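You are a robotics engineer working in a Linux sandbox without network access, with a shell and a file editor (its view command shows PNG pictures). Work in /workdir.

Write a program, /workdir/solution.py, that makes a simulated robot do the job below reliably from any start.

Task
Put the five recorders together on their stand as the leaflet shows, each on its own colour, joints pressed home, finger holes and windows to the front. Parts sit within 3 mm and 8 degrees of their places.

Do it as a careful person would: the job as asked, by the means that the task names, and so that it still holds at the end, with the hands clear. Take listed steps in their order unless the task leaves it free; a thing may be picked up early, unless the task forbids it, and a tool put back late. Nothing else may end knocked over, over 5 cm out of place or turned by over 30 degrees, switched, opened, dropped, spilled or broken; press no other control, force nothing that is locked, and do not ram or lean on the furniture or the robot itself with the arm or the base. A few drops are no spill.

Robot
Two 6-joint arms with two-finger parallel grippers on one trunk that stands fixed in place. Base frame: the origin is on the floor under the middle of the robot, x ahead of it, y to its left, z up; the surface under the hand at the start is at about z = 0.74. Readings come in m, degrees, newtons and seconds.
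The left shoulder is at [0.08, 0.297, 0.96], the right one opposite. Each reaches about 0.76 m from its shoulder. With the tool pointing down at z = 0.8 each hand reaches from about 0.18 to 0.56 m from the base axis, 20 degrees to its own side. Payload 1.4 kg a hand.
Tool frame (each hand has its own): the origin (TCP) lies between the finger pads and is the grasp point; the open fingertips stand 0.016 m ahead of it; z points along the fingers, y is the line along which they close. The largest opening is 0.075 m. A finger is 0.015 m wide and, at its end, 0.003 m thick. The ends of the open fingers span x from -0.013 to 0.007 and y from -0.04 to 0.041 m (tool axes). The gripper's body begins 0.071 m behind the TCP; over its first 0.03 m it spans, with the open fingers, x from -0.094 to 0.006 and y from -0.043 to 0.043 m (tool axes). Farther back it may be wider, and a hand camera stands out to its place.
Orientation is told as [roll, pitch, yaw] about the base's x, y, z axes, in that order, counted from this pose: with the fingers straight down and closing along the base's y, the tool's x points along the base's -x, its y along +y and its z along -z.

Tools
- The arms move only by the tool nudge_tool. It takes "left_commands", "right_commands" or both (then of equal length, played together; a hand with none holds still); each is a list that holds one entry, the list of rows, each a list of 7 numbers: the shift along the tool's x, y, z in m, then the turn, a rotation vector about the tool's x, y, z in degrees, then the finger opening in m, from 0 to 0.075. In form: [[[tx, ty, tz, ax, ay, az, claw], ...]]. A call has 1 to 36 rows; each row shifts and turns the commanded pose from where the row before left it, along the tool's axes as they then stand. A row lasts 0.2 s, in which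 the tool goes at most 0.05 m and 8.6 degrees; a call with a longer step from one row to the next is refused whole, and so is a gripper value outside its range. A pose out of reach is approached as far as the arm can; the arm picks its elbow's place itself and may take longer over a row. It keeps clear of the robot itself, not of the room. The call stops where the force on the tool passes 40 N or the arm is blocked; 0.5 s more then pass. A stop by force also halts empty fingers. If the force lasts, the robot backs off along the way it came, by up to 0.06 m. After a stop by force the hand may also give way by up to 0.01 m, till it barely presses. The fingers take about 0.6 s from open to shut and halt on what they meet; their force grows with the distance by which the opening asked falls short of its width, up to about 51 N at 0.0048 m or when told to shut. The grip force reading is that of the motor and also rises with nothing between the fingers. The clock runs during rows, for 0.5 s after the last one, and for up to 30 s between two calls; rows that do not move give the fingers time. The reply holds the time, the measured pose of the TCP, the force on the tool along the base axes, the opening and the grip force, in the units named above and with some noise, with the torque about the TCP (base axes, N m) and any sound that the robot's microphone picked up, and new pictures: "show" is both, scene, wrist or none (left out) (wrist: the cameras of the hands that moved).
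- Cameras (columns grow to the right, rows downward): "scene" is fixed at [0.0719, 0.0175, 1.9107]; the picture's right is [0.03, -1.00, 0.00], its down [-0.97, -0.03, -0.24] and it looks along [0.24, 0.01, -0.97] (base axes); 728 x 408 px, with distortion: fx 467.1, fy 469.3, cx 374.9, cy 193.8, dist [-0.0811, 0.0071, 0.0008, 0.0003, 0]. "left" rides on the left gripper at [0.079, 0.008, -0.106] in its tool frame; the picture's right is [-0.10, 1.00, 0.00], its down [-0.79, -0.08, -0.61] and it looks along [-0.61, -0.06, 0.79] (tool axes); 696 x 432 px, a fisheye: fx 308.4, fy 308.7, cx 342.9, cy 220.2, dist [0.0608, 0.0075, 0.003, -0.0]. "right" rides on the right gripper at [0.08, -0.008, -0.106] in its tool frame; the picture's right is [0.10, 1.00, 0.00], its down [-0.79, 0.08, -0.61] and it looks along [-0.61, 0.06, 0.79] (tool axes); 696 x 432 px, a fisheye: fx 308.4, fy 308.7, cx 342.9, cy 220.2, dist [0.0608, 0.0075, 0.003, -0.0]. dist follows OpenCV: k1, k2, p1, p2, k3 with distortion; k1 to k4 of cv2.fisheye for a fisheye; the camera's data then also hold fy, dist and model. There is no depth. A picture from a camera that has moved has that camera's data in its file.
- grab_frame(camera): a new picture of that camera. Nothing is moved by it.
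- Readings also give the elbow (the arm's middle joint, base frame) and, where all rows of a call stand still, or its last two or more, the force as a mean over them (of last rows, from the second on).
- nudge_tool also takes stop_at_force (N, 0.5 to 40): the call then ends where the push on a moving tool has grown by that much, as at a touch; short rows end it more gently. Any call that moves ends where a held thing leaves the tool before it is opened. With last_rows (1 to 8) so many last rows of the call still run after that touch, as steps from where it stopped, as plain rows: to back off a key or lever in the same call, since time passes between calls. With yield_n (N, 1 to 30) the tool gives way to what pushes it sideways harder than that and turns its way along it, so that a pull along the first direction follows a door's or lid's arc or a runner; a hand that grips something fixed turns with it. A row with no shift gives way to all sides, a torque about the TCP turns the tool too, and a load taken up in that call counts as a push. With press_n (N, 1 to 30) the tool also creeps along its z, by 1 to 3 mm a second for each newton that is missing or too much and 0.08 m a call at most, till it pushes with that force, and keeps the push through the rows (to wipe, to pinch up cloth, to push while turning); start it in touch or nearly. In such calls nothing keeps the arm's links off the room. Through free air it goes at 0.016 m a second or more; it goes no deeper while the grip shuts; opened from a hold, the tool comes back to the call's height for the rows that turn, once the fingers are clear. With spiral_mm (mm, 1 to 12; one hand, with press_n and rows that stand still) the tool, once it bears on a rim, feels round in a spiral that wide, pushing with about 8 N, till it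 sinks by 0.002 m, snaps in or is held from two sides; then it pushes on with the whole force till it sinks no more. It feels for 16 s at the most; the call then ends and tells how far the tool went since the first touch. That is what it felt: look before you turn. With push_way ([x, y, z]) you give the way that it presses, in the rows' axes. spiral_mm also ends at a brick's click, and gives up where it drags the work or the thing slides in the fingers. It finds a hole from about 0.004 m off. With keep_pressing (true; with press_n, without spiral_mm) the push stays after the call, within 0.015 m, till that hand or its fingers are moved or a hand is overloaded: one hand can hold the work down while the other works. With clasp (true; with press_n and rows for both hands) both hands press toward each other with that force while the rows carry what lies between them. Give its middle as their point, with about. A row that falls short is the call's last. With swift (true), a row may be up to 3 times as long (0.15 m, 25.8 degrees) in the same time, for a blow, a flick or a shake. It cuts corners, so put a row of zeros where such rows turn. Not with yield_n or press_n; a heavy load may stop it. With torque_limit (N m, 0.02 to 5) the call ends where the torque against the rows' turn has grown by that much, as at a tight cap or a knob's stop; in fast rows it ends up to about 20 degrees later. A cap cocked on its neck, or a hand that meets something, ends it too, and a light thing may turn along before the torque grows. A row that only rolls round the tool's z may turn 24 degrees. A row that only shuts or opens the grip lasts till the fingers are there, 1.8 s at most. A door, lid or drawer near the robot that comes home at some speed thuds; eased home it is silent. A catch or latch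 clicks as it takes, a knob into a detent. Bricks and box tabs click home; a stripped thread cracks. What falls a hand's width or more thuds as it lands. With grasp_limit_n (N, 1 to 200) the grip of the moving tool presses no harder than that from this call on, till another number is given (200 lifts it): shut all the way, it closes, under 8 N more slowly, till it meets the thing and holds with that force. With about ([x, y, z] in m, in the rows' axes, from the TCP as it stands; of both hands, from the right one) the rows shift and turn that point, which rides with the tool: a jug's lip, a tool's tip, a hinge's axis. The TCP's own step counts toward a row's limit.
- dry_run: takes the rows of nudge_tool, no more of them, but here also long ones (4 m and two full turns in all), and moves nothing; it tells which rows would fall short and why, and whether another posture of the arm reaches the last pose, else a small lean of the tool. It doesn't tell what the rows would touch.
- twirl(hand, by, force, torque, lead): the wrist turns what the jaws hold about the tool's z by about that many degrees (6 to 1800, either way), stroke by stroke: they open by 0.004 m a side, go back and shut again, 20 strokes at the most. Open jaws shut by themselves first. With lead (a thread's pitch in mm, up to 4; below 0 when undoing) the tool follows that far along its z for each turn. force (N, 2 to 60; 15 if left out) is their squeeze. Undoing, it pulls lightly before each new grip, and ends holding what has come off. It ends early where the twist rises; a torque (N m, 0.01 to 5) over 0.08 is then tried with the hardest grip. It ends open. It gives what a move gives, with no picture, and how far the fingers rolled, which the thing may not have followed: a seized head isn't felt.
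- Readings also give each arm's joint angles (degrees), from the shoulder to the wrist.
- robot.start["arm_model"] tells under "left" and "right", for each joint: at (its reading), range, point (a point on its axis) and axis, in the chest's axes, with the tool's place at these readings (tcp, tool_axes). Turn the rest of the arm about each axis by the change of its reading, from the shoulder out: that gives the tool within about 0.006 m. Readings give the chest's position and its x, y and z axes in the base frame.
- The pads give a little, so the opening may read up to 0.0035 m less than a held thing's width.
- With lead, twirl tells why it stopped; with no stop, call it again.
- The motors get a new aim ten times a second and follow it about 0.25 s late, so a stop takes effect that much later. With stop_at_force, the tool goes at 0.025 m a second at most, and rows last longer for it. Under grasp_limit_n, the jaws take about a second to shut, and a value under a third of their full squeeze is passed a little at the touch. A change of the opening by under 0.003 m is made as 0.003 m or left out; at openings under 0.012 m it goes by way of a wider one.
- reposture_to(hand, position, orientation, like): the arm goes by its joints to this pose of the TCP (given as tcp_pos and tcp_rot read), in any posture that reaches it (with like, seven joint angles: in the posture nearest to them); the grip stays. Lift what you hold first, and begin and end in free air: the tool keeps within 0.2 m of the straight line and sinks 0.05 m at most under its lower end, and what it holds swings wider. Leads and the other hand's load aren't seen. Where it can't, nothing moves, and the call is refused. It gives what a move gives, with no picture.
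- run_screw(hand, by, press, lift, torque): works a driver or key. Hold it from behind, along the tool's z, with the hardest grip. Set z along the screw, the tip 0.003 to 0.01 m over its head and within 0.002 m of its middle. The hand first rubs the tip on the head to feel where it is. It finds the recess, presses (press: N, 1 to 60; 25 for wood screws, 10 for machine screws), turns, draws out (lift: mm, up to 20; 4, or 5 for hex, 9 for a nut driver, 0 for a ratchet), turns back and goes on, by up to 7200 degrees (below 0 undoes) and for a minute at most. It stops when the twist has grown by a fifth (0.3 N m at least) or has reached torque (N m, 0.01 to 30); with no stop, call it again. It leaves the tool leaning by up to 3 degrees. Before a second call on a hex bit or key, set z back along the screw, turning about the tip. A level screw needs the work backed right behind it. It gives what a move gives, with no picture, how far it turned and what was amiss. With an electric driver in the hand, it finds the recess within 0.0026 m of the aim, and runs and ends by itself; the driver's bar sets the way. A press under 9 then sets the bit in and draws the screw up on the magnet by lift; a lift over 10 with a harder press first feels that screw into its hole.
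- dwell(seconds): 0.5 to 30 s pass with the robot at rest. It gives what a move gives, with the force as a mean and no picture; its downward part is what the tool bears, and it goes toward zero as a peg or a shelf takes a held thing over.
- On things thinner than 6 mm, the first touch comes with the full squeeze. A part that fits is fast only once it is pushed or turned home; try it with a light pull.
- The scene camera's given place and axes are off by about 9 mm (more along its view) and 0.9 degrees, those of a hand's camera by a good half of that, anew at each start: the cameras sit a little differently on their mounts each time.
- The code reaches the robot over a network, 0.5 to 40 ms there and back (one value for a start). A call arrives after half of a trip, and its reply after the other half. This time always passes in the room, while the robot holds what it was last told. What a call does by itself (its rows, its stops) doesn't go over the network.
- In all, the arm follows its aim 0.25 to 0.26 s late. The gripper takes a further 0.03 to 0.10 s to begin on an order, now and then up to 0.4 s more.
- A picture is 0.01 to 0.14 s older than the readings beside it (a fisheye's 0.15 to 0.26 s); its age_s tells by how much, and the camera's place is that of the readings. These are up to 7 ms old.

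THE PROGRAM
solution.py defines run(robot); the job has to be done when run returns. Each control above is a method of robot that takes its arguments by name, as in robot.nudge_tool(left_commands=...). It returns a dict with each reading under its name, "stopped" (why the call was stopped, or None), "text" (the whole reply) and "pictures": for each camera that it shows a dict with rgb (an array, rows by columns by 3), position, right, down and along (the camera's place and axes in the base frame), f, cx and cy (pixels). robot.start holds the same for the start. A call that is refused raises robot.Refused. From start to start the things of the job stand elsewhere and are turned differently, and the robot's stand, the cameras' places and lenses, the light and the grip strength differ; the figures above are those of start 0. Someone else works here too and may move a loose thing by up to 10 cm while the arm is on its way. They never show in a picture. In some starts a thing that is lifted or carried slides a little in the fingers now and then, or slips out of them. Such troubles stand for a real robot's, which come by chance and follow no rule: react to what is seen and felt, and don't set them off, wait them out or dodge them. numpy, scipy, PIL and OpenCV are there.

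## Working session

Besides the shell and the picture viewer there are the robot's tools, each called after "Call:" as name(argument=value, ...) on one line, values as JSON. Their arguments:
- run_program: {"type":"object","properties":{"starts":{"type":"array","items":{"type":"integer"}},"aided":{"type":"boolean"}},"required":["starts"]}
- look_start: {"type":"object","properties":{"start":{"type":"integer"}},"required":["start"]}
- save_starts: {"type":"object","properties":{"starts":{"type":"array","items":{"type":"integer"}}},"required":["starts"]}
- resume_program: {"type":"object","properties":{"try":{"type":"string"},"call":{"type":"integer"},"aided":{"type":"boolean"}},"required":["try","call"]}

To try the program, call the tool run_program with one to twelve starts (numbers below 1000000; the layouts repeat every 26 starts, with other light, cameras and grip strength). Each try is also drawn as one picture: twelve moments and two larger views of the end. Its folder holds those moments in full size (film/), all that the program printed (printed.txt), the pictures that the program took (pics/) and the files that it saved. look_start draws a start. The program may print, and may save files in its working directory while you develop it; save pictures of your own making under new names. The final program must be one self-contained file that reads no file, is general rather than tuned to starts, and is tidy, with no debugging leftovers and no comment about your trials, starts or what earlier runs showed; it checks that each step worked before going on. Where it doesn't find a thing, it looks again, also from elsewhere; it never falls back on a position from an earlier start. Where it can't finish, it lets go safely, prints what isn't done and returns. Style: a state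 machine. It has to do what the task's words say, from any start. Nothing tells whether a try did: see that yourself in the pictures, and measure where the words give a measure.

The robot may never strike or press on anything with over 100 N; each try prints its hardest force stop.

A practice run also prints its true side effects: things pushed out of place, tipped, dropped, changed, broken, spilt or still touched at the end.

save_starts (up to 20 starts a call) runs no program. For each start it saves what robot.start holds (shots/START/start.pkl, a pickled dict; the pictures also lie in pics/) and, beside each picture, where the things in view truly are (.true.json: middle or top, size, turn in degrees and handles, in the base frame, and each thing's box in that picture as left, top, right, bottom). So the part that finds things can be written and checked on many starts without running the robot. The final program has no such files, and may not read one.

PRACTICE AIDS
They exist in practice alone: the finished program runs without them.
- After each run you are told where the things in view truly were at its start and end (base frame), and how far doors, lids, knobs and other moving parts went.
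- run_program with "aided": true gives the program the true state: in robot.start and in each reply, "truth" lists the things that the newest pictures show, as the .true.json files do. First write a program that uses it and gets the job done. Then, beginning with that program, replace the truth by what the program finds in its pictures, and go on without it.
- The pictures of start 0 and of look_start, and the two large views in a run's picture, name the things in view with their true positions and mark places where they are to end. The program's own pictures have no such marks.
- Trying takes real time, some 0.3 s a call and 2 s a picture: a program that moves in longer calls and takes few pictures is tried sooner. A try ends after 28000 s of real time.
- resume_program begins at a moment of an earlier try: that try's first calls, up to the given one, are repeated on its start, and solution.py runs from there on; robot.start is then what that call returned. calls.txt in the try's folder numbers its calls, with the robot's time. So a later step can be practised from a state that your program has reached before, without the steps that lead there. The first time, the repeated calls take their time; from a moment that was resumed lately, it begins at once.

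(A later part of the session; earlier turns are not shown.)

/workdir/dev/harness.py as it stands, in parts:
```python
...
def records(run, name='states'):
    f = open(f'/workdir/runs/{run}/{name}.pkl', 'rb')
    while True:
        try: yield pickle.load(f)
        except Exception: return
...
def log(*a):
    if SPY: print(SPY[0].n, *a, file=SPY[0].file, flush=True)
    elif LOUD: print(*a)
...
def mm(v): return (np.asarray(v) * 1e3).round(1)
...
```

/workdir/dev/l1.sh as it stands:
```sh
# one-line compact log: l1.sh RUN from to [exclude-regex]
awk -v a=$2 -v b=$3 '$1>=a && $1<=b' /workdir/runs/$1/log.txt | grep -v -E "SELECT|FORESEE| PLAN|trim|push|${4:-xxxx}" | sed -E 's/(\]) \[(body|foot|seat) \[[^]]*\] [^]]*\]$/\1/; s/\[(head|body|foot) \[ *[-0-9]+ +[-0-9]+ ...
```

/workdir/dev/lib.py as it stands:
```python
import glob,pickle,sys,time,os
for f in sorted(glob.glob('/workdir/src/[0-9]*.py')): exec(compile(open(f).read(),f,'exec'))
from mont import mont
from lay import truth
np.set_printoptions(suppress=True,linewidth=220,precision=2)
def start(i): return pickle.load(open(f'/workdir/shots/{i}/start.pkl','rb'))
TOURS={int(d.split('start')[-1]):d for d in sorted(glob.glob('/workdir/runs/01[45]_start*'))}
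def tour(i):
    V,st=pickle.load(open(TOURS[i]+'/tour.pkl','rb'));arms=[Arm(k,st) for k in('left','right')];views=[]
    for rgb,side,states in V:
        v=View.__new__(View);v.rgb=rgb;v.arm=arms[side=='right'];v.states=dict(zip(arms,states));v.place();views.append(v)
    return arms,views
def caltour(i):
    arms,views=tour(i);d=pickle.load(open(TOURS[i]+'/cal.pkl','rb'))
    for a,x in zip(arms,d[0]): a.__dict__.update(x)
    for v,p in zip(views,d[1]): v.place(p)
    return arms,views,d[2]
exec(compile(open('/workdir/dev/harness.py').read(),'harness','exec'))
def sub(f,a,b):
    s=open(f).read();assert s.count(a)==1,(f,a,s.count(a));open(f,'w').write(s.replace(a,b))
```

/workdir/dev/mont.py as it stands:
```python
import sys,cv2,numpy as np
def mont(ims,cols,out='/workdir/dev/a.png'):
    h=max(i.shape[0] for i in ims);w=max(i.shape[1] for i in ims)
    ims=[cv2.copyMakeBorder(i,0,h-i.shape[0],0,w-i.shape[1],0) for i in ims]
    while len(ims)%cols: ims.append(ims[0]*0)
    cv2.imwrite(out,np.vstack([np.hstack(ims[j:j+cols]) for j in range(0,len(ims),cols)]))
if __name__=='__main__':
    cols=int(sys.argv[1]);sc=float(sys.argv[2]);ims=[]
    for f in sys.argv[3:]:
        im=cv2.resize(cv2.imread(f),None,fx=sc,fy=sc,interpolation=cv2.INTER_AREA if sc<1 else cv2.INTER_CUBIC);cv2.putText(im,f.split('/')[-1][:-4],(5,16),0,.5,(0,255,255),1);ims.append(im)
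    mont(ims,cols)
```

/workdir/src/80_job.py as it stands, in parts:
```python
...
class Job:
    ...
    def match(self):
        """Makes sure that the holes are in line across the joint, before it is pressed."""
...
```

Call:
run_program(starts=[16,24,21,3,6,4,8,23], aided=true)

```text
start 16: the program ran to its end; ended at 1735 s after 762 calls; force stops 0; side effects: none; picture: runs/033_start16/film.png
truly, at the start (base frame, m): red recorder foot middle [0.35, -0.037, 0.765], turned -172.0 degrees; cream recorder foot middle [0.363, -0.652, 0.773], turned -174.0 degrees; brown recorder foot middle [0.581, -0.244, 0.773], turned -14.0 degrees; blue recorder foot middle [0.402, 0.358, 0.773], turned -79.0 degrees; green recorder foot middle [0.499, -0.607, 0.765], turned 40.0 degrees; red recorder body middle [0.377, -0.4, 0.817], turned -87.0 degrees; red recorder head middle [0.473, 0.171, 0.753], turned -143.0 degrees; cream recorder body middle [0.451, -0.379, 0.835], turned -124.0 degrees; cream recorder head middle [0.354, 0.096, 0.755], turned 105.0 degrees; brown recorder body middle [0.43, -0.507, 0.835], turned -79.0 degrees; brown recorder head middle [0.237, -0.071, 0.755], turned -47.0 degrees; blue recorder body middle [0.441, -0.443, 0.835], turned -109.0 degrees; blue recorder head middle [0.581, 0.009, 0.755], turned 56.0 degrees; green recorder body middle [0.366, -0.465, 0.817], turned -71.0 degrees; green recorder head middle [0.284, 0.253, 0.753], turned -66.0 degrees; drying board middle [0.406, -0.438, 0.762], turned -99.0 degrees
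truly, at the end (base frame, m): red recorder foot middle [0.45, 0.047, 0.789], turned -91.0 degrees; cream recorder foot middle [0.45, -0.026, 0.797], turned -90.0 degrees; brown recorder foot middle [0.45, -0.1, 0.797], turned -90.0 degrees; blue recorder foot middle [0.45, -0.175, 0.797], turned -89.0 degrees; green recorder foot middle [0.45, -0.248, 0.789], turned -92.0 degrees; red recorder body middle [0.45, 0.047, 0.866], turned -92.0 degrees; red recorder head middle [0.45, 0.047, 0.961], turned -89.0 degrees; cream recorder body middle [0.45, -0.026, 0.896], turned -90.0 degrees; cream recorder head middle [0.45, -0.026, 1.019], turned -91.0 degrees; brown recorder body middle [0.45, -0.1, 0.896], turned -89.0 degrees; brown recorder head middle [0.45, -0.1, 1.019], turned -90.0 degrees; blue recorder body middle [0.45, -0.175, 0.896], turned -89.0 degrees; blue recorder head middle [0.45, -0.175, 1.019], turned -93.0 degrees; green recorder body middle [0.45, -0.248, 0.866], turned -90.0 degrees; green recorder head middle [0.45, -0.248, 0.96], turned -90.0 degrees; drying board middle [0.406, -0.438, 0.762], turned -99.0 degrees
calls 762 real 2366 wait 2195 cpu 80 MB 275

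start 24: the program ran to its end; ended at 1567 s after 670 calls; force stops 0; side effects: none; picture: runs/033_start24/film.png
truly, at the start (base frame, m): red recorder foot middle [0.316, 0.19, 0.765], turned 114.0 degrees; cream recorder foot middle [0.423, -0.57, 0.773], turned -13.0 degrees; brown recorder foot middle [0.428, -0.412, 0.773], turned -154.0 degrees; blue recorder foot middle [0.587, 0.284, 0.773], turned -29.0 degrees; green recorder foot middle [0.409, -0.062, 0.765], turned -173.0 degrees; red recorder body middle [0.5, -0.324, 0.817], turned -76.0 degrees; red recorder head middle [0.385, 0.117, 0.753], turned 161.0 degrees; cream recorder body middle [0.569, -0.29, 0.835], turned -113.0 degrees; cream recorder head middle [0.468, 0.262, 0.755], turned -102.0 degrees; brown recorder body middle [0.573, -0.42, 0.835], turned -68.0 degrees; brown recorder head middle [0.584, 0.207, 0.755], turned -93.0 degrees; blue recorder body middle [0.571, -0.355, 0.835], turned -98.0 degrees; blue recorder head middle [0.428, 0.471, 0.755], turned 32.0 degrees; green recorder body middle [0.502, -0.39, 0.817], turned -60.0 degrees; green recorder head middle [0.322, -0.025, 0.753], turned -112.0 degrees; drying board middle [0.536, -0.356, 0.762], turned -88.0 degrees
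truly, at the end (base frame, m): red recorder foot middle [0.5, 0.098, 0.789], turned -94.0 degrees; cream recorder foot middle [0.501, 0.024, 0.797], turned -88.0 degrees; brown recorder foot middle [0.5, -0.05, 0.797], turned -90.0 degrees; blue recorder foot middle [0.5, -0.124, 0.797], turned -91.0 degrees; green recorder foot middle [0.5, -0.198, 0.789], turned -90.0 degrees; red recorder body middle [0.5, 0.098, 0.866], turned -94.0 degrees; red recorder head middle [0.5, 0.098, 0.96], turned -94.0 degrees; cream recorder body middle [0.501, 0.024, 0.896], turned -87.0 degrees; cream recorder head middle [0.501, 0.024, 1.019], turned -90.0 degrees; brown recorder body middle [0.5, -0.05, 0.896], turned -89.0 degrees; brown recorder head middle [0.5, -0.05, 1.019], turned -90.0 degrees; blue recorder body middle [0.5, -0.124, 0.896], turned -88.0 degrees; blue recorder head middle [0.5, -0.124, 1.019], turned -89.0 degrees; green recorder body middle [0.5, -0.198, 0.866], turned -90.0 degrees; green recorder head middle [0.5, -0.198, 0.96], turned -89.0 degrees
calls 670 real 2092 wait 1937 cpu 75 MB 273

start 21: the program ran to its end; ended at 1436 s after 642 calls; force stops 0; side effects: none; picture: runs/033_start21/film.png
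truly, at the start (base frame, m): red recorder foot middle [0.314, 0.543, 0.765], turned -163.0 degrees; cream recorder foot middle [0.194, 0.01, 0.773], turned -143.0 degrees; brown recorder foot middle [0.206, -0.361, 0.773], turned 174.0 degrees; blue recorder foot middle [0.348, 0.447, 0.773], turned -105.0 degrees; green recorder foot middle [0.287, -0.384, 0.765], turned -150.0 degrees; red recorder body middle [0.488, -0.263, 0.817], turned -64.0 degrees; red recorder head middle [0.279, 0.041, 0.753], turned 93.0 degrees; cream recorder body middle [0.548, -0.215, 0.835], turned -101.0 degrees; cream recorder head middle [0.229, 0.269, 0.755], turned -44.0 degrees; brown recorder body middle [0.58, -0.341, 0.835], turned -56.0 degrees; brown recorder head middle [0.537, 0.036, 0.755], turned 88.0 degrees; blue recorder body middle [0.564, -0.278, 0.835], turned -86.0 degrees; blue recorder head middle [0.5, 0.53, 0.755], turned 152.0 degrees; green recorder body middle [0.504, -0.327, 0.817], turned -48.0 degrees; green recorder head middle [0.365, 0.325, 0.753], turned 17.0 degrees; drying board middle [0.53, -0.286, 0.762], turned -76.0 degrees
truly, at the end (base frame, m): red recorder foot middle [0.4, 0.197, 0.789], turned -87.0 degrees; cream recorder foot middle [0.4, 0.124, 0.797], turned -89.0 degrees; brown recorder foot middle [0.4, 0.049, 0.797], turned -92.0 degrees; blue recorder foot middle [0.4, -0.025, 0.797], turned -90.0 degrees; green recorder foot middle [0.399, -0.098, 0.789], turned -92.0 degrees; red recorder body middle [0.4, 0.197, 0.866], turned -88.0 degrees; red recorder head middle [0.4, 0.197, 0.961], turned -88.0 degrees; cream recorder body middle [0.4, 0.124, 0.896], turned -89.0 degrees; cream recorder head middle [0.4,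 0.124, 1.019], turned -89.0 degrees; brown recorder body middle [0.4, 0.049, 0.896], turned -89.0 degrees; brown recorder head middle [0.4, 0.049, 1.019], turned -90.0 degrees; blue recorder body middle [0.4, -0.025, 0.896], turned -90.0 degrees; blue recorder head middle [0.4, -0.025, 1.019], turned -89.0 degrees; green recorder body middle [0.399, -0.098, 0.866], turned -93.0 degrees; green recorder head middle [0.399, -0.098, 0.96], turned -92.0 degrees
calls 642 real 1975 wait 1804 cpu 77 MB 273

start 3: the program ran to its end; ended at 1633 s after 706 calls; force stops 0; side effects: none; picture: runs/033_start3/film.png
truly, at the start (base frame, m): red recorder foot middle [0.429, 0.344, 0.765], turned 152.0 degrees; cream recorder foot middle [0.56, -0.092, 0.773], turned -28.0 degrees; brown recorder foot middle [0.336, -0.391, 0.773], turned 23.0 degrees; blue recorder foot middle [0.26, 0.343, 0.773], turned -3.0 degrees; green recorder foot middle [0.321, -0.109, 0.765], turned 147.0 degrees; red recorder body middle [0.419, -0.286, 0.817], turned -68.0 degrees; red recorder head middle [0.326, 0.017, 0.753], turned 146.0 degrees; cream recorder body middle [0.483, -0.243, 0.835], turned -105.0 degrees; cream recorder head middle [0.545, 0.021, 0.755], turned 82.0 degrees; brown recorder body middle [0.505, -0.371, 0.835], turned -60.0 degrees; brown recorder head middle [0.542, 0.235, 0.755], turned 86.0 degrees; blue recorder body middle [0.494, -0.307, 0.835], turned -90.0 degrees; blue recorder head middle [0.373, 0.456, 0.755], turned -58.0 degrees; green recorder body middle [0.431, -0.351, 0.817], turned -52.0 degrees; green recorder head middle [0.29, 0.187, 0.753], turned -128.0 degrees; drying board middle [0.459, -0.313, 0.762],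 turned -80.0 degrees
truly, at the end (base frame, m): red recorder foot middle [0.45, 0.147, 0.789], turned -88.0 degrees; cream recorder foot middle [0.451, 0.073, 0.797], turned -87.0 degrees; brown recorder foot middle [0.451, -0.001, 0.797], turned -90.0 degrees; blue recorder foot middle [0.45, -0.074, 0.797], turned -90.0 degrees; green recorder foot middle [0.45, -0.148, 0.789], turned -170.0 degrees; red recorder body middle [0.45, 0.147, 0.866], turned -90.0 degrees; red recorder head middle [0.45, 0.148, 0.961], turned -89.0 degrees; cream recorder body middle [0.451, 0.073, 0.896], turned -89.0 degrees; cream recorder head middle [0.451, 0.073, 1.019], turned -89.0 degrees; brown recorder body middle [0.451, -0.001, 0.896], turned -90.0 degrees; brown recorder head middle [0.451, -0.001, 1.019], turned -90.0 degrees; blue recorder body middle [0.45, -0.074, 0.896], turned -89.0 degrees; blue recorder head middle [0.45, -0.074, 1.019], turned -90.0 degrees; green recorder body middle [0.45, -0.148, 0.866], turned -90.0 degrees; green recorder head middle [0.451, -0.148, 0.961], turned -90.0 degrees; drying board middle [0.46, -0.313, 0.762], turned -80.0 degrees
calls 706 real 2193 wait 2020 cpu 78 MB 287

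start 6: the program ran to its end; ended at 1869 s after 806 calls; force stops 0; side effects: none; picture: runs/033_start6/film.png
truly, at the start (base frame, m): red recorder foot middle [0.41, 0.088, 0.765], turned -86.0 degrees; cream recorder foot middle [0.322, 0.054, 0.773], turned 46.0 degrees; brown recorder foot middle [0.356, -0.229, 0.773], turned 27.0 degrees; blue recorder foot middle [0.609, 0.354, 0.773], turned -98.0 degrees; green recorder foot middle [0.372, -0.548, 0.765], turned -140.0 degrees; red recorder body middle [0.489, -0.384, 0.817], turned -59.0 degrees; red recorder head middle [0.382, 0.337, 0.753], turned 77.0 degrees; cream recorder body middle [0.545, -0.331, 0.835], turned -96.0 degrees; cream recorder head middle [0.402, -0.076, 0.755], turned -110.0 degrees; brown recorder body middle [0.587, -0.454, 0.835], turned -51.0 degrees; brown recorder head middle [0.586, 0.204, 0.755], turned 168.0 degrees; blue recorder body middle [0.566, -0.393, 0.835], turned -81.0 degrees; blue recorder head middle [0.506, 0.482, 0.755], turned -137.0 degrees; green recorder body middle [0.511, -0.447, 0.817], turned -43.0 degrees; green recorder head middle [0.752, 0.359, 0.753], turned 150.0 degrees; recorder stand middle [0.5, -0.05, 0.773], turned -90.0 degrees
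truly, at the end (base frame, m): red recorder foot middle [0.5, 0.098, 0.789], turned -90.0 degrees; cream recorder foot middle [0.5, 0.023, 0.797], turned -94.0 degrees; brown recorder foot middle [0.501, -0.05, 0.797], turned -91.0 degrees; blue recorder foot middle [0.5, -0.124, 0.797], turned -91.0 degrees; green recorder foot middle [0.5, -0.198, 0.789], turned -91.0 degrees; red recorder body middle [0.5, 0.098, 0.866], turned -90.0 degrees; red recorder head middle [0.5, 0.098, 0.96], turned -92.0 degrees; cream recorder body middle [0.5, 0.023, 0.896], turned -89.0 degrees; cream recorder head middle [0.5, 0.023, 1.019], turned -91.0 degrees; brown recorder body middle [0.501, -0.05, 0.896], turned -90.0 degrees; brown recorder head middle [0.501, -0.05, 1.019], turned -92.0 degrees; blue recorder body middle [0.5, -0.124, 0.896], turned -89.0 degrees; blue recorder head middle [0.5, -0.124, 1.019], turned -91.0 degrees; green recorder body middle [0.5, -0.198, 0.866], turned -92.0 degrees; green recorder head middle [0.5, -0.198, 0.961], turned -93.0 degrees; drying board middle [0.533, -0.404, 0.762], turned -71.0 degrees
calls 806 real 2362 wait 2180 cpu 89 MB 295

start 4: the program ran to its end; ended at 1727 s after 761 calls; force stops 0; side effects: none; picture: runs/033_start4/film.png
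truly, at the start (base frame, m): red recorder foot middle [0.453, 0.246, 0.765], turned 81.0 degrees; cream recorder foot middle [0.308, -0.521, 0.773], turned 9.0 degrees; brown recorder foot middle [0.244, -0.375, 0.773], turned 92.0 degrees; blue recorder foot middle [0.276, -0.066, 0.773], turned 105.0 degrees; green recorder foot middle [0.286, -0.194, 0.765], turned -142.0 degrees; red recorder body middle [0.334, -0.338, 0.817], turned -91.0 degrees; red recorder head middle [0.28, 0.332, 0.753], turned -63.0 degrees; cream recorder body middle [0.409, -0.323, 0.835], turned -128.0 degrees; cream recorder head middle [0.396, 0.318, 0.755], turned -10.0 degrees; brown recorder body middle [0.38, -0.449, 0.835], turned -83.0 degrees; brown recorder head middle [0.515, 0.306, 0.755], turned -94.0 degrees; blue recorder body middle [0.395, -0.386, 0.835], turned -113.0 degrees; blue recorder head middle [0.604, 0.168, 0.755], turned 104.0 degrees; green recorder body middle [0.319, -0.402, 0.817], turned -75.0 degrees; green recorder head middle [0.431, 0.425, 0.753], turned 95.0 degrees; drying board middle [0.361, -0.378, 0.762], turned -103.0 degrees
truly, at the end (base frame, m): red recorder foot middle [0.451, 0.098, 0.789], turned -90.0 degrees; cream recorder foot middle [0.45, 0.023, 0.797], turned -90.0 degrees; brown recorder foot middle [0.45, -0.05, 0.797], turned -91.0 degrees; blue recorder foot middle [0.45, -0.124, 0.797], turned -86.0 degrees; green recorder foot middle [0.45, -0.198, 0.789], turned -90.0 degrees; red recorder body middle [0.451, 0.098, 0.866], turned -91.0 degrees; red recorder head middle [0.45, 0.098, 0.961], turned -86.0 degrees; cream recorder body middle [0.45, 0.023, 0.896], turned -88.0 degrees; cream recorder head middle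 [0.45, 0.023, 1.019], turned -90.0 degrees; brown recorder body middle [0.45, -0.05, 0.896], turned -88.0 degrees; brown recorder head middle [0.45, -0.05, 1.019], turned -88.0 degrees; blue recorder body middle [0.45, -0.124, 0.896], turned -90.0 degrees; blue recorder head middle [0.45, -0.124, 1.019], turned -90.0 degrees; green recorder body middle [0.45, -0.198, 0.866], turned -89.0 degrees; green recorder head middle [0.45, -0.198, 0.961], turned -88.0 degrees; drying board middle [0.361, -0.378, 0.762], turned -103.0 degrees
calls 761 real 2269 wait 2101 cpu 76 MB 282

start 8: the program ran to its end; ended at 1597 s after 703 calls; force stops 0; side effects: none; picture: runs/033_start8/film.png
truly, at the start (base frame, m): red recorder foot middle [0.29, 0.125, 0.765], turned 113.0 degrees; cream recorder foot middle [0.625, -0.501, 0.773], turned 169.0 degrees; brown recorder foot middle [0.312, -0.171, 0.773], turned 106.0 degrees; blue recorder foot middle [0.371, -0.011, 0.773], turned -53.0 degrees; green recorder foot middle [0.313, -0.343, 0.765], turned 72.0 degrees; red recorder body middle [0.499, -0.282, 0.817], turned -88.0 degrees; red recorder head middle [0.515, 0.494, 0.753], turned -27.0 degrees; cream recorder body middle [0.573, -0.264, 0.835], turned -125.0 degrees; cream recorder head middle [0.508, 0.27, 0.755], turned -143.0 degrees; brown recorder body middle [0.55, -0.391, 0.835], turned -80.0 degrees; brown recorder head middle [0.615, 0.075, 0.755], turned -99.0 degrees; blue recorder body middle [0.562, -0.328, 0.835], turned -110.0 degrees; blue recorder head middle [0.312, 0.446, 0.755], turned 65.0 degrees; green recorder body middle [0.487, -0.347, 0.817], turned -72.0 degrees; green recorder head middle [0.51, 0.37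, 0.753], turned -166.0 degrees; drying board middle [0.527, -0.321, 0.762], turned -100.0 degrees
truly, at the end (base frame, m): red recorder foot middle [0.5, 0.147, 0.789], turned -92.0 degrees; cream recorder foot middle [0.501, 0.074, 0.797], turned -86.0 degrees; brown recorder foot middle [0.5, 0.0, 0.797], turned -87.0 degrees; blue recorder foot middle [0.5, -0.074, 0.797], turned -91.0 degrees; green recorder foot middle [0.5, -0.148, 0.789], turned -91.0 degrees; red recorder body middle [0.5, 0.147, 0.866], turned -91.0 degrees; red recorder head middle [0.5, 0.147, 0.96], turned -91.0 degrees; cream recorder body middle [0.501, 0.074, 0.896], turned -88.0 degrees; cream recorder head middle [0.5, 0.074, 1.019], turned -91.0 degrees; brown recorder body middle [0.5, 0.0, 0.896], turned -88.0 degrees; brown recorder head middle [0.5, 0.0, 1.019], turned -89.0 degrees; blue recorder body middle [0.5, -0.074, 0.896], turned -93.0 degrees; blue recorder head middle [0.5, -0.074, 1.019], turned -93.0 degrees; green recorder body middle [0.5, -0.148, 0.866], turned -87.0 degrees; green recorder head middle [0.5, -0.148, 0.961], turned -86.0 degrees
calls 703 real 2162 wait 1985 cpu 86 MB 336

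start 23: the program ran to its end; ended at 1312 s after 572 calls; force stops 0; side effects: none; picture: runs/033_start23/film.png
truly, at the start (base frame, m): red recorder foot middle [0.317, 0.136, 0.765], turned 66.0 degrees; cream recorder foot middle [0.532, -0.013, 0.773], turned -160.0 degrees; brown recorder foot middle [0.275, -0.072, 0.773], turned 26.0 degrees; blue recorder foot middle [0.242, 0.227, 0.773], turned -28.0 degrees; green recorder foot middle [0.271, -0.302, 0.765], turned -24.0 degrees; red recorder body middle [0.384, -0.231, 0.817], turned -78.0 degrees; red recorder head middle [0.385, 0.457, 0.753], turned -1.0 degrees; cream recorder body middle [0.455, -0.2, 0.835], turned -115.0 degrees; cream recorder head middle [0.611, 0.307, 0.755], turned -92.0 degrees; brown recorder body middle [0.454, -0.33, 0.835], turned -70.0 degrees; brown recorder head middle [0.224, 0.513, 0.755], turned 179.0 degrees; blue recorder body middle [0.454, -0.265, 0.835], turned -100.0 degrees; blue recorder head middle [0.527, 0.163, 0.755], turned -55.0 degrees; green recorder body middle [0.384, -0.297, 0.817], turned -62.0 degrees; green recorder head middle [0.496, 0.564, 0.753], turned 86.0 degrees; recorder stand middle [0.4, 0.1, 0.773], turned -90.0 degrees
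truly, at the end (base frame, m): red recorder foot middle [0.399, 0.248, 0.789], turned -89.0 degrees; cream recorder foot middle [0.4, 0.174, 0.797], turned -89.0 degrees; brown recorder foot middle [0.4, 0.1, 0.797], turned -91.0 degrees; blue recorder foot middle [0.4, 0.026, 0.797], turned -88.0 degrees; green recorder foot middle [0.4, -0.048, 0.789], turned -91.0 degrees; red recorder body middle [0.399, 0.248, 0.866], turned -90.0 degrees; red recorder head middle [0.399, 0.248, 0.961], turned -89.0 degrees; cream recorder body middle [0.4, 0.174, 0.896], turned -89.0 degrees; cream recorder head middle [0.611, 0.307, 0.755], turned -92.0 degrees; brown recorder body middle [0.4, 0.1, 0.896], turned -93.0 degrees; brown recorder head middle [0.4, 0.1, 1.019], turned -93.0 degrees; blue recorder body middle [0.4, 0.026, 0.896], turned -87.0 degrees; blue recorder head middle [0.4, 0.026, 1.019], turned -88.0 degrees; green recorder body middle [0.4, -0.048, 0.866], turned -87.0 degrees; green recorder head middle [0.4, -0.049, 0.961], turned -89.0 degrees; black piano key middle [0.293, -0.878, 0.755], turned -90.0 degrees
calls 572 real 1796 wait 1621 cpu 77 MB 427
```

```bash
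cd /workdir && rm -rf runs/033*/pics runs/033*/film; python dev/sm.py 033; grep -n "green foot\|green body" runs/033_start3/log.txt | awk -F: '{print $2}' | awk '{print $1}' | uniq | tr '\n' ' '
```

```text
== 033_start3 ['706', 'REPORT'] crh44 ref68 crf105 brf126 blf164 grf187 reb231 crb285 brb319 blb370 grb401 reh430 crh489 brh538 blh598 grh643

   end re 2,0,1 | cr 3,1,1 | br 0,0,0 | bl 0,1,0 | gr -80,0,0
== 033_start4 ['761', 'REPORT'] ref44 crf78 brf141 blf187 grf211 reb233 crb269 brb305 blb352 grb381 reh412 crh483 brh551 blh600 grh682
   641 grasp (blue head): the hand doesn't get there
   end re 0,-1,4 | cr 0,2,0 | br -1,2,2 | bl 4,0,0 | gr 0,1,2
== 033_start6 ['806', 'REPORT'] grh44 ref60 crf90 brf114 blf143 grf170 reb259 crb289 brb330 blb378 grb412 reh448 crh495 brh561 blh644 grh713
   744 approach (green head): there is no free way there
   end re 0,0,-2 | cr -4,1,-1 | br -1,0,-2 | bl -1,1,-1 | gr -1,-2,-3
== 033_start8 ['703', 'REPORT'] crf44 brh53 ref71 crf100 brf154 blf186 grf209 reb243 crb279 brb316 blb354 grb385 reh416 crh469 brh539 blh566 grh615
   44 LOCATE crf
   end re -2,-1,-1 | cr 4,2,-1 | br 3,2,1 | bl -1,-3,-3 | gr -1,3,4
== 033_start16 ['762', 'REPORT'] blh44 ref64 crf94 brf119 blf142 grf174 reb270 crb314 brb349 blb385 grb426 reh458 crh503 brh576 blh641 grh686
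   227 align (green foot): it doesn't come into line
   398 align (blue body): it isn't seen in the fingers as it should be
   506 LOCATE crh
   end re -1,-2,1 | cr 0,0,-1 | br 0,1,0 | bl 1,1,-3 | gr -2,0,0
== 033_start21 ['642', 'REPORT'] brh44 ref64 crf87 brf109 blf133 grf157 reb191 crb226 brb260 blb291 grb319 reh351 crh407 brh475 blh519 grh584

   end re 3,2,2 | cr 1,1,1 | br -2,1,0 | bl 0,0,1 | gr -2,-3,-2
== 033_start23 ['572', 'PRINT'] blh44 ref61 crf84 brf104 blf127 grf155 brh179 reb194 crb228 brb263 blb293 grb327 reh358 brh421 blh467 grh493
   572 Not done: the cream head is not in its place
   end re 1,0,1 | cr 1,1,X | br -1,-3,-3 | bl 2,3,2 | gr -1,3,1
== 033_start24 ['670', 'REPORT'] ref44 crf79 brf113 blf136 grf156 reb198 crb235 brb265 blb306 grb335 reh370 crh432 brh481 blh529 grh582 crh648 blh658

   end re -4,-4,-4 | cr 2,3,0 | br 0,1,0 | bl -1,2,1 | gr 0,0,1
187 189 192 194 195 200 203 205 206 209 211 214 215 217 218 221 224 227 228 230 231 401 403 406 408 409 414 417 419 427 429 430 
```

```bash
cd /workdir && sh dev/l1.sh 033_start3 187 231 'gauge|trim' ; echo; echo; sh dev/l1.sh 033_start3 401 431 'gauge|trim|push'; echo; echo; sh dev/l1.sh 033_start3 670 706 'gauge|trim|push' | tail -c 900; cat dev/pic.py
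```

```text
187 sight foot 0.60 d[0.3 0.8 -0.7] r0.1; face foot seen +1 ->1.4 [y2 t0]; plan R0/0.85! c0.7 0.2s; APPROACH [y-123 t0];189 sight foot 0.56 d[0.5 0.8 0.5] r0.1; face foot guess -17 ->-161.5 [y-123 t0]; GRASP [y-123 t0];192 width 22.3; LIFT [y-123 t0];194 face foot guess +0 ->-161.4 [y-123 t0]; TRANSPORT [y-123 t0];195 ALIGN [y38 t2] ;197 face foot guess +0 ->-16.4 [y38 t2];200 face foot guess +0 ->-16.1 [y38 t0]; INSERT [y38 t0];203 RELEASE [y37 t0] ;205 CHECK [y37 t0] ;206 sight foot 0.49 d[-1.3 -1.3 0.5] r0.2; face foot guess +0 ->-16.4 [y37 t0]; INSPECT [y37 t0];209 sight foot 0.61 d[0.4 2.2 -0.6] r0.2; face foot guess +53 ->36.1 [y37 t0]; plan R30/0.85! c0.0 0.1s; APPROACH [y37 t0];211 sight foot 0.59 d[-0.2 -0.1 -0.2] r0.1; face foot guess +1 ->37.4 [y37 t0]; GRASP [y37 t0];214 width 21.3; TWIST [y28 t1];215 RELEASE [y-7 t1] ;217 CHECK [y-10 t0] ;218 sight foot 0.61 d[-0.2 1.4 -0.4] r0.0; face foot guess -13 ->-11.2 [y-10 t0]; INSPECT [y-10 t0];221 sight foot 0.59 d[-0.7 -0.1 0.2] r0.1; face foot seen +1 ->-10.5 [y-10 t0]; plan L55/0.85! c0.0 0.1s; APPROACH [y-10 t0];224 sight foot 0.54 d[0.3 -0.2 0.2] r0.0; face foot seen -0 ->-10.5 [y-10 t0]; GRASP [y-10 t0];227 width 20.9; TWIST [y-11 t0];228 RELEASE [y-1 t1] ;230 CHECK [y-1 t0] ;231 sight foot 0.56 d[0.2 -0.2 0.6] r0.1; face foot seen -1 ->-0.8 [y-1 t0]; plan R40/0.80! c0.2 0.4s; APPROACH [y22 t0];


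401 sight body 0.54 d[-0 -0.3 -0.4] r0.0; face body seen -0 ->0.7 [y1 t0]; face foot kept -0 ->0.2 [y0 t0]; plan R30/0.80! c0.0 0.3s; APPROACH [y38 t0];403 sight body 0.58 d[1 -0.2 -0.3] r0.1; face body seen +5 ->37.8 [y38 t0]; GRASP [y38 t0];406 width 18.9; LIFT [y38 t0];408 face body seen +0 ->38.2 [y38 t1]; TRANSPORT [y38 t1];409 ALIGN [y-1 t0];411 face body seen +0 ->-0.9 [y-2 t0]; face foot kept +0 ->-0.8 [y-1 t0];414 face body seen -0 ->-0.8 [y-1 t0]; face foot kept +0 ->-0.8 [y-1 t0]; INSERT [y-1 t0];417 MATCH [y-1 t1];419 face body seen +1 ->-0.2 [y-1 t1]; face foot kept +0 ->-0.8 [y-80 t0]; PRESS [y-1 t1];426 reply [('heard', 'snap')];427 RELEASE [y-1 t0];429 CHECK [y-1 t0];430 sight body 0.51 d[0.9 0.1 0.2] r0.1; face body seen -1 ->-0.9 [y-1 t0]; face foot kept -0 ->-0.8 [y-80 t0]; plan R100/0.54l c6.0 2.5s; APPROACH [y-124 t89];


y1 t0]; INSPECT [y1 t0];693 sight head 0.63 d[-0.7 -0.4 0.1] r0.1; face head seen +0 ->0.3 [y1 t0]; face body seen -0 ->0.9 [y0 t0]; face foot seen +0 ->2.5 [y2 t0]; REVIEW [y1 t0]; INSPECT [y1 t0];696 sight head 0.51 d[-0.3 0.3 0.1] r0.4; face head seen -1 ->0.1 [y1 t0]; face body seen -0 ->1.1 [y1 t0]; face foot seen +1 ->2.8 [y3 t0]; REVIEW [y0 t0]; INSPECT [y0 t0];699 sight head 0.43 d[-1.3 0.2 0.2] r0.0; face head seen +2 ->0.9 [y0 t0]; face body seen -1 ->-0.8 [y0 t0]; face foot seen -1 ->-1.8 [y0 t0]; REVIEW [y0 t0]; INSPECT [y0 t0];702 sight head 0.67 d[-0.9 0 0.1] r0.2; face head seen +2 ->0.9 [y0 t0]; face body seen -0 ->0.8 [y1 t0]; face foot kept +0 ->-0.4 [y0 t0]; REVIEW [y0 t1]; INSPECT [y0 t1];705 sight head 0.51 d[-0.6 -0.5 -0.4] r0.1; face head seen +3 ->1.9 [y0 t1]; face body seen -0 ->-1.5 [y0 t0]; face foot kept +0 ->-1.6 [y-80 t0]; FINISH [y0 t1];706 REPORT [y0 t1];
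# pic.py RUN call call ... -> a.png (views with model outlines of the part at hand)
from lib import *
ims=[];want=list(map(int,sys.argv[2:]))
for n,st,b,T in records(sys.argv[1],'looks'):
    if n in want:
        job,vs=loads(b)
        for v in vs:
            im=np.clip(v.rgb*1.25,0,255).astype(np.uint8)
            for p in [job.part,job.scene.mate(job.part)] if job.part and job.part.place is not None else []:
                P=p.pose_in(v);pts=carry(P,p.shape.outline(carry(inverse(P),v.eye))[0])
                for x,s in zip(v.pixels(pts),v.sees(pts)): cv2.circle(im,x.round().astype(int).tolist(),0,(0,255,0) if s else (255,0,255),-1)
            cv2.putText(im,f'{n} {st} {v.arm.side}',(5,420),0,.6,(255,255,0),2);ims.append(im)
ims+=[ims[0]*0]*(len(ims)%2*(len(ims)>1));cv2.imwrite('a.png',np.vstack([np.hstack(ims[i:i+2]) for i in range(0,len(ims),2)])[...,::-1])
```

```bash
cd /workdir/dev && cat > tr.py <<'EOF'
# tr.py RUN from to part...
from lib import *
for n,name,rep,T,k in records(sys.argv[1],'calls'):
    if int(sys.argv[2])<=n<=int(sys.argv[3]):
        print(n,''.join(x[0] for x in k),*[f"{p}:{mm(T[p]['centre'])} y{(T[p]['yaw']+270)%360-180:.0f} t{T[p]['tilt']:.1f}"+'*'*(T[p]['n']<n) for p in sys.argv[4:] if p in T],*[rep[x.split('_')[0]+'_force'] for x in k[:1]] )
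EOF
python tr.py 033_start3 413 421 'green foot' 'green body'; sh l1.sh 033_start3 411 415 'face'; python pic.py 033_start3 419 430 705
```

```text
413 r green foot:[ 451. -149.  789.] y-1 t0.0 green body:[ 452. -148.  885.] y-1 t0.0 [-1.0, 0.7, 1.0]
414 lr green foot:[ 451. -149.  789.] y-1 t0.0 green body:[ 452. -147.  885.] y-1 t0.0 [-5.2, 2.8, 2.5]
415 r green foot:[ 450. -148.  790.] y-2 t3.0 green body:[ 450. -148.  871.] y-1 t2.0 [-0.9, -0.2, 0.8]
416 l green foot:[ 450. -148.  790.] y-3 t3.0 green body:[ 450. -148.  871.] y-1 t2.0 [-3.7, -3.0, -4.1]
417 r green foot:[ 451. -148.  789.] y-80 t0.0 green body:[ 451. -148.  867.] y-1 t1.0 [7.2, 2.9, 1.0]
418 l green foot:[ 451. -148.  789.] y-80 t0.0 green body:[ 451. -148.  867.] y-1 t1.0 [-1.2, 2.4, 5.2]
419 lr green foot:[ 451. -148.  789.] y-80 t0.0 green body:[ 451. -148.  867.] y-1 t1.0 [-1.5, 2.8, 4.7]
420 l green foot:[ 451. -148.  789.] y-80 t0.0 green body:[ 451. -148.  867.] y-1 t1.0 [-0.6, -5.5, -5.7]
421 r green foot:[ 451. -148.  789.] y-80 t0.0 green body:[ 451. -148.  867.] y-1 t1.0 [2.6, 1.7, 4.8]
411 gauge body 0.47 d[0.3 -0.1 0.1] r0.3 foot 0.56 d[0 0.6 -0.1] r0.3; gauge body 0.49 d[0.3 -0.1 0.1] r0.3 foot 0.57 d[-0 0.6 -0.1] r0.3; gauge body 0.48 d[0.3 0.4 0.1] r0.5 foot 0.57 d[-0 0.6 -0.1] r0.3;414 gauge body 0.49 d[-0.2 0 0.2] r0.1 foot 0.56 d[0.1 0.4 0.1] r0.2; INSERT [y-1 t0];
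```

View /workdir/dev/a.png

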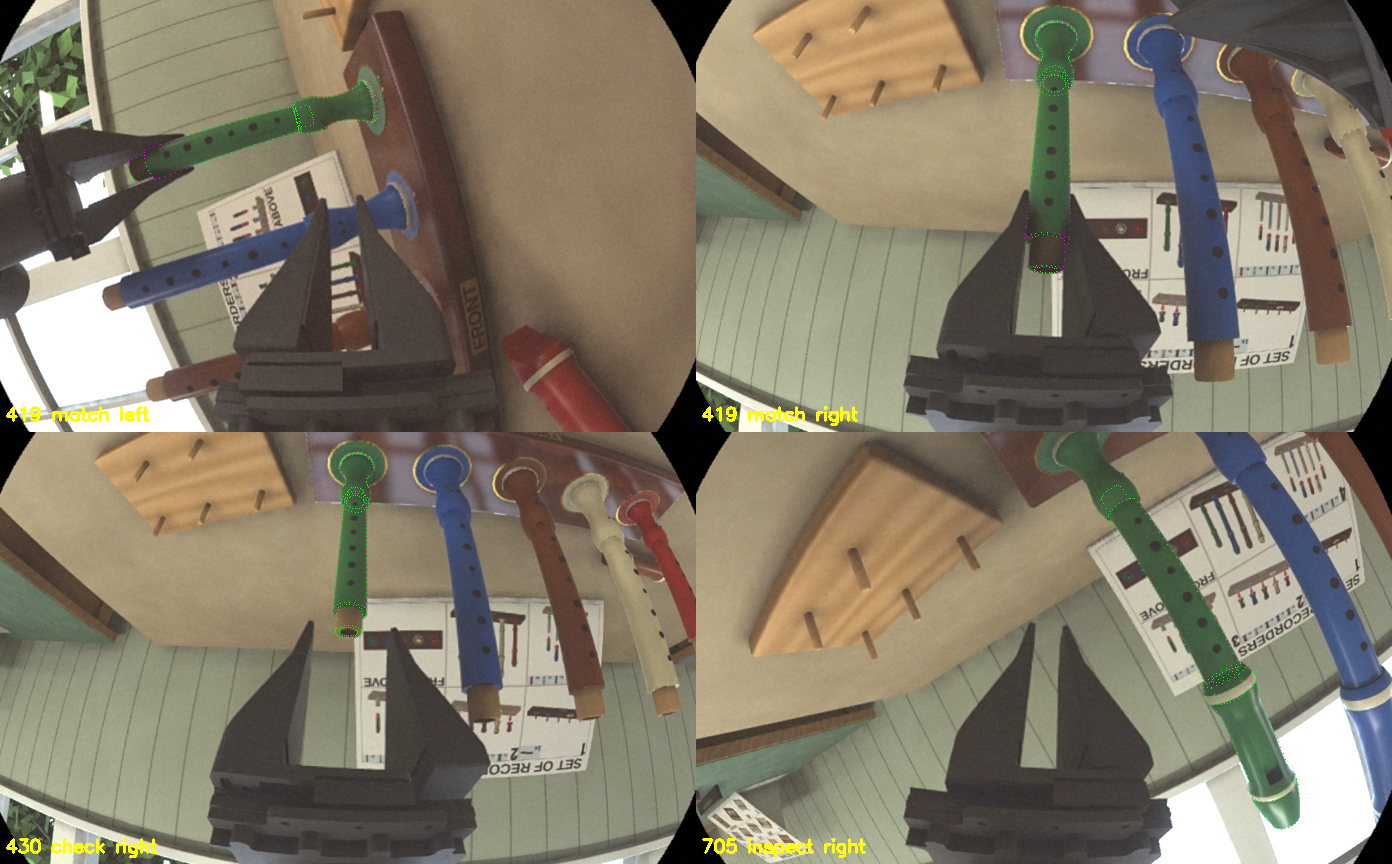

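```bash
cd /workdir/dev && cat > y3.py <<'EOF'
import glob,re,collections
C=collections.Counter();E=collections.defaultdict(list)
for d in sorted(glob.glob('/workdir/runs/03[13]_start*')):
    st=None
    for l in open(d+'/log.txt'):
        m=re.match(r'(\d+) ([A-Z_]+) (\w+) (foot|body|head)',l)
        if m: st=m[2];part=m[3],m[4]
        m=re.match(r'(\d+)   face (\w+) (\w+) \S+ ->(\S+) .*y(-?\d+)',l)
        if m and st=='MATCH':
            C[part[1],m[2],m[3]]+=1;E[part[1],m[2],m[3]].append(round(float(m[4])-int(m[5])))
            if m[3]!='seen' and m[2]=='foot': print(d[-10:],m[1],part[0],m[3],m[4],m[5],end=' | ')
print()
for k in sorted(C): print(k,C[k],sorted(collections.Counter(E[k]).items()))
EOF
python y3.py
```

```text
31_start12 386 green kept -1.4 -3 | 31_start16 833 cream guess -135.7 -102 | 31_start16 845 cream guess -135.4 -103 | 31_start16 857 cream guess -135.1 -103 | 31_start16 872 cream guess -134.7 -103 | 31_start16 889 cream guess -134.7 -102 | 31_start16 908 cream guess -134.7 -102 | 31_start16 923 cream guess -134.7 -102 | 31_start16 939 cream guess -134.4 -102 | 31_start16 954 cream guess -134.1 -101 | 31_start16 968 cream guess -133.8 -101 | 31_start16 984 cream guess -133.5 -101 | 31_start21 519 green kept -1.6 0 | 31_start22 386 green kept -1.7 0 | 31_start24 599 cream kept -159.7 -156 | 31_start24 657 brown kept 0.2 1 | 31_start24 688 blue kept 1.3 0 | 31_start24 734 green kept 1.7 1 | 33_start21 281 brown kept -7.0 -9 | 33_start23 283 brown kept -1.0 0 | 33_start23 318 blue kept 1.6 1 | 33_start23 347 green kept 0.2 -5 | 33_start24 296 brown kept 1.4 0 | 033_start3 419 green kept -0.8 -80 | 033_start4 371 blue kept -5.0 0 | 033_start6 325 cream kept -5.9 -8 | 033_start8 406 green kept 3.3 -1 | 
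('body', 'body', 'kept') 11 [(-1, 2), (0, 6), (1, 2), (2, 1)]
('body', 'body', 'seen') 108 [(-4, 1), (-3, 3), (-2, 15), (-1, 19), (0, 36), (1, 16), (2, 12), (3, 1), (4, 3), (5, 1), (9, 1)]
('body', 'foot', 'guess') 11 [(-34, 1), (-33, 5), (-32, 5)]
('body', 'foot', 'kept') 16 [(-5, 1), (-4, 1), (-2, 2), (-1, 2), (1, 4), (2, 3), (4, 1), (5, 1), (79, 1)]
('body', 'foot', 'seen') 92 [(-4, 1), (-3, 6), (-2, 14), (-1, 28), (0, 14), (1, 8), (2, 7), (3, 7), (4, 4), (20, 1), (22, 1), (23, 1)]
```

```bash
cd /workdir/dev && cat > y4.py <<'EOF'
import glob,re,collections
E=collections.defaultdict(list)
for d in sorted(glob.glob('/workdir/runs/03[13]_start*')):
    st=None
    for l in open(d+'/log.txt'):
        m=re.match(r'(\d+) ([A-Z_]+) (\w+) (foot|body|head)',l)
        if m: st=m[2];part=m[3],m[4]
        m=re.match(r'(\d+)   face (\w+) (\w+) \S+ ->(\S+) .*y(-?\d+) t(\d+)',l)
        if m and m[3]=='seen' and int(m[6])<20:
            e=(float(m[4])-int(m[5])+180)%360-180;E[m[2],st].append(e)
            if abs(e)>7: print(d[-10:],m[1],st,part[0],m[2],m[4],m[5],end=' | ')
print()
import numpy as np
for k in sorted(E): print(k,len(E[k]),np.percentile(np.abs(E[k]),[50,90,99]).round(1))
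EOF
python y4.py; python pic.py 031_start16 833 857
```

```text
031_start7 98 ALIGN cream foot -18.8 5 | 031_start7 287 MATCH cream foot 18.3 -4 | 031_start7 289 MATCH cream body 27.4 18 | 031_start7 289 MATCH cream foot 16.8 -3 | 031_start7 291 MATCH cream foot 20.1 -3 | 031_start7 572 CHECK cream body 171.2 -5 | 
('body', 'ALIGN') 314 [1.  2.4 4.1]
('body', 'APPROACH') 103 [0.7 1.9 3.3]
('body', 'CHECK') 139 [1.  2.5 6.4]
('body', 'INSERT') 63 [0.8 2.6 3.7]
('body', 'INSPECT') 111 [0.7 2.  3.9]
('body', 'LIFT') 67 [0.8 2.1 3. ]
('body', 'MATCH') 108 [1.  2.5 4.9]
('foot', 'ALIGN') 176 [1.  2.5 4. ]
('foot', 'APPROACH') 44 [1.  2.4 3.4]
('foot', 'CHECK') 36 [1.  1.8 3.5]
('foot', 'INSERT') 6 [1.5 2.2 2.3]
('foot', 'INSPECT') 144 [0.9 2.2 3.6]
('foot', 'LIFT') 29 [1.3 3.1 3.8]
('foot', 'MATCH') 92 [ 1.3  3.4 22.4]
('head', 'APPROACH') 77 [1.  2.8 3.9]
('head', 'CHECK') 76 [1.  2.8 4.5]
('head', 'INSPECT') 170 [0.9 2.3 3.2]
```

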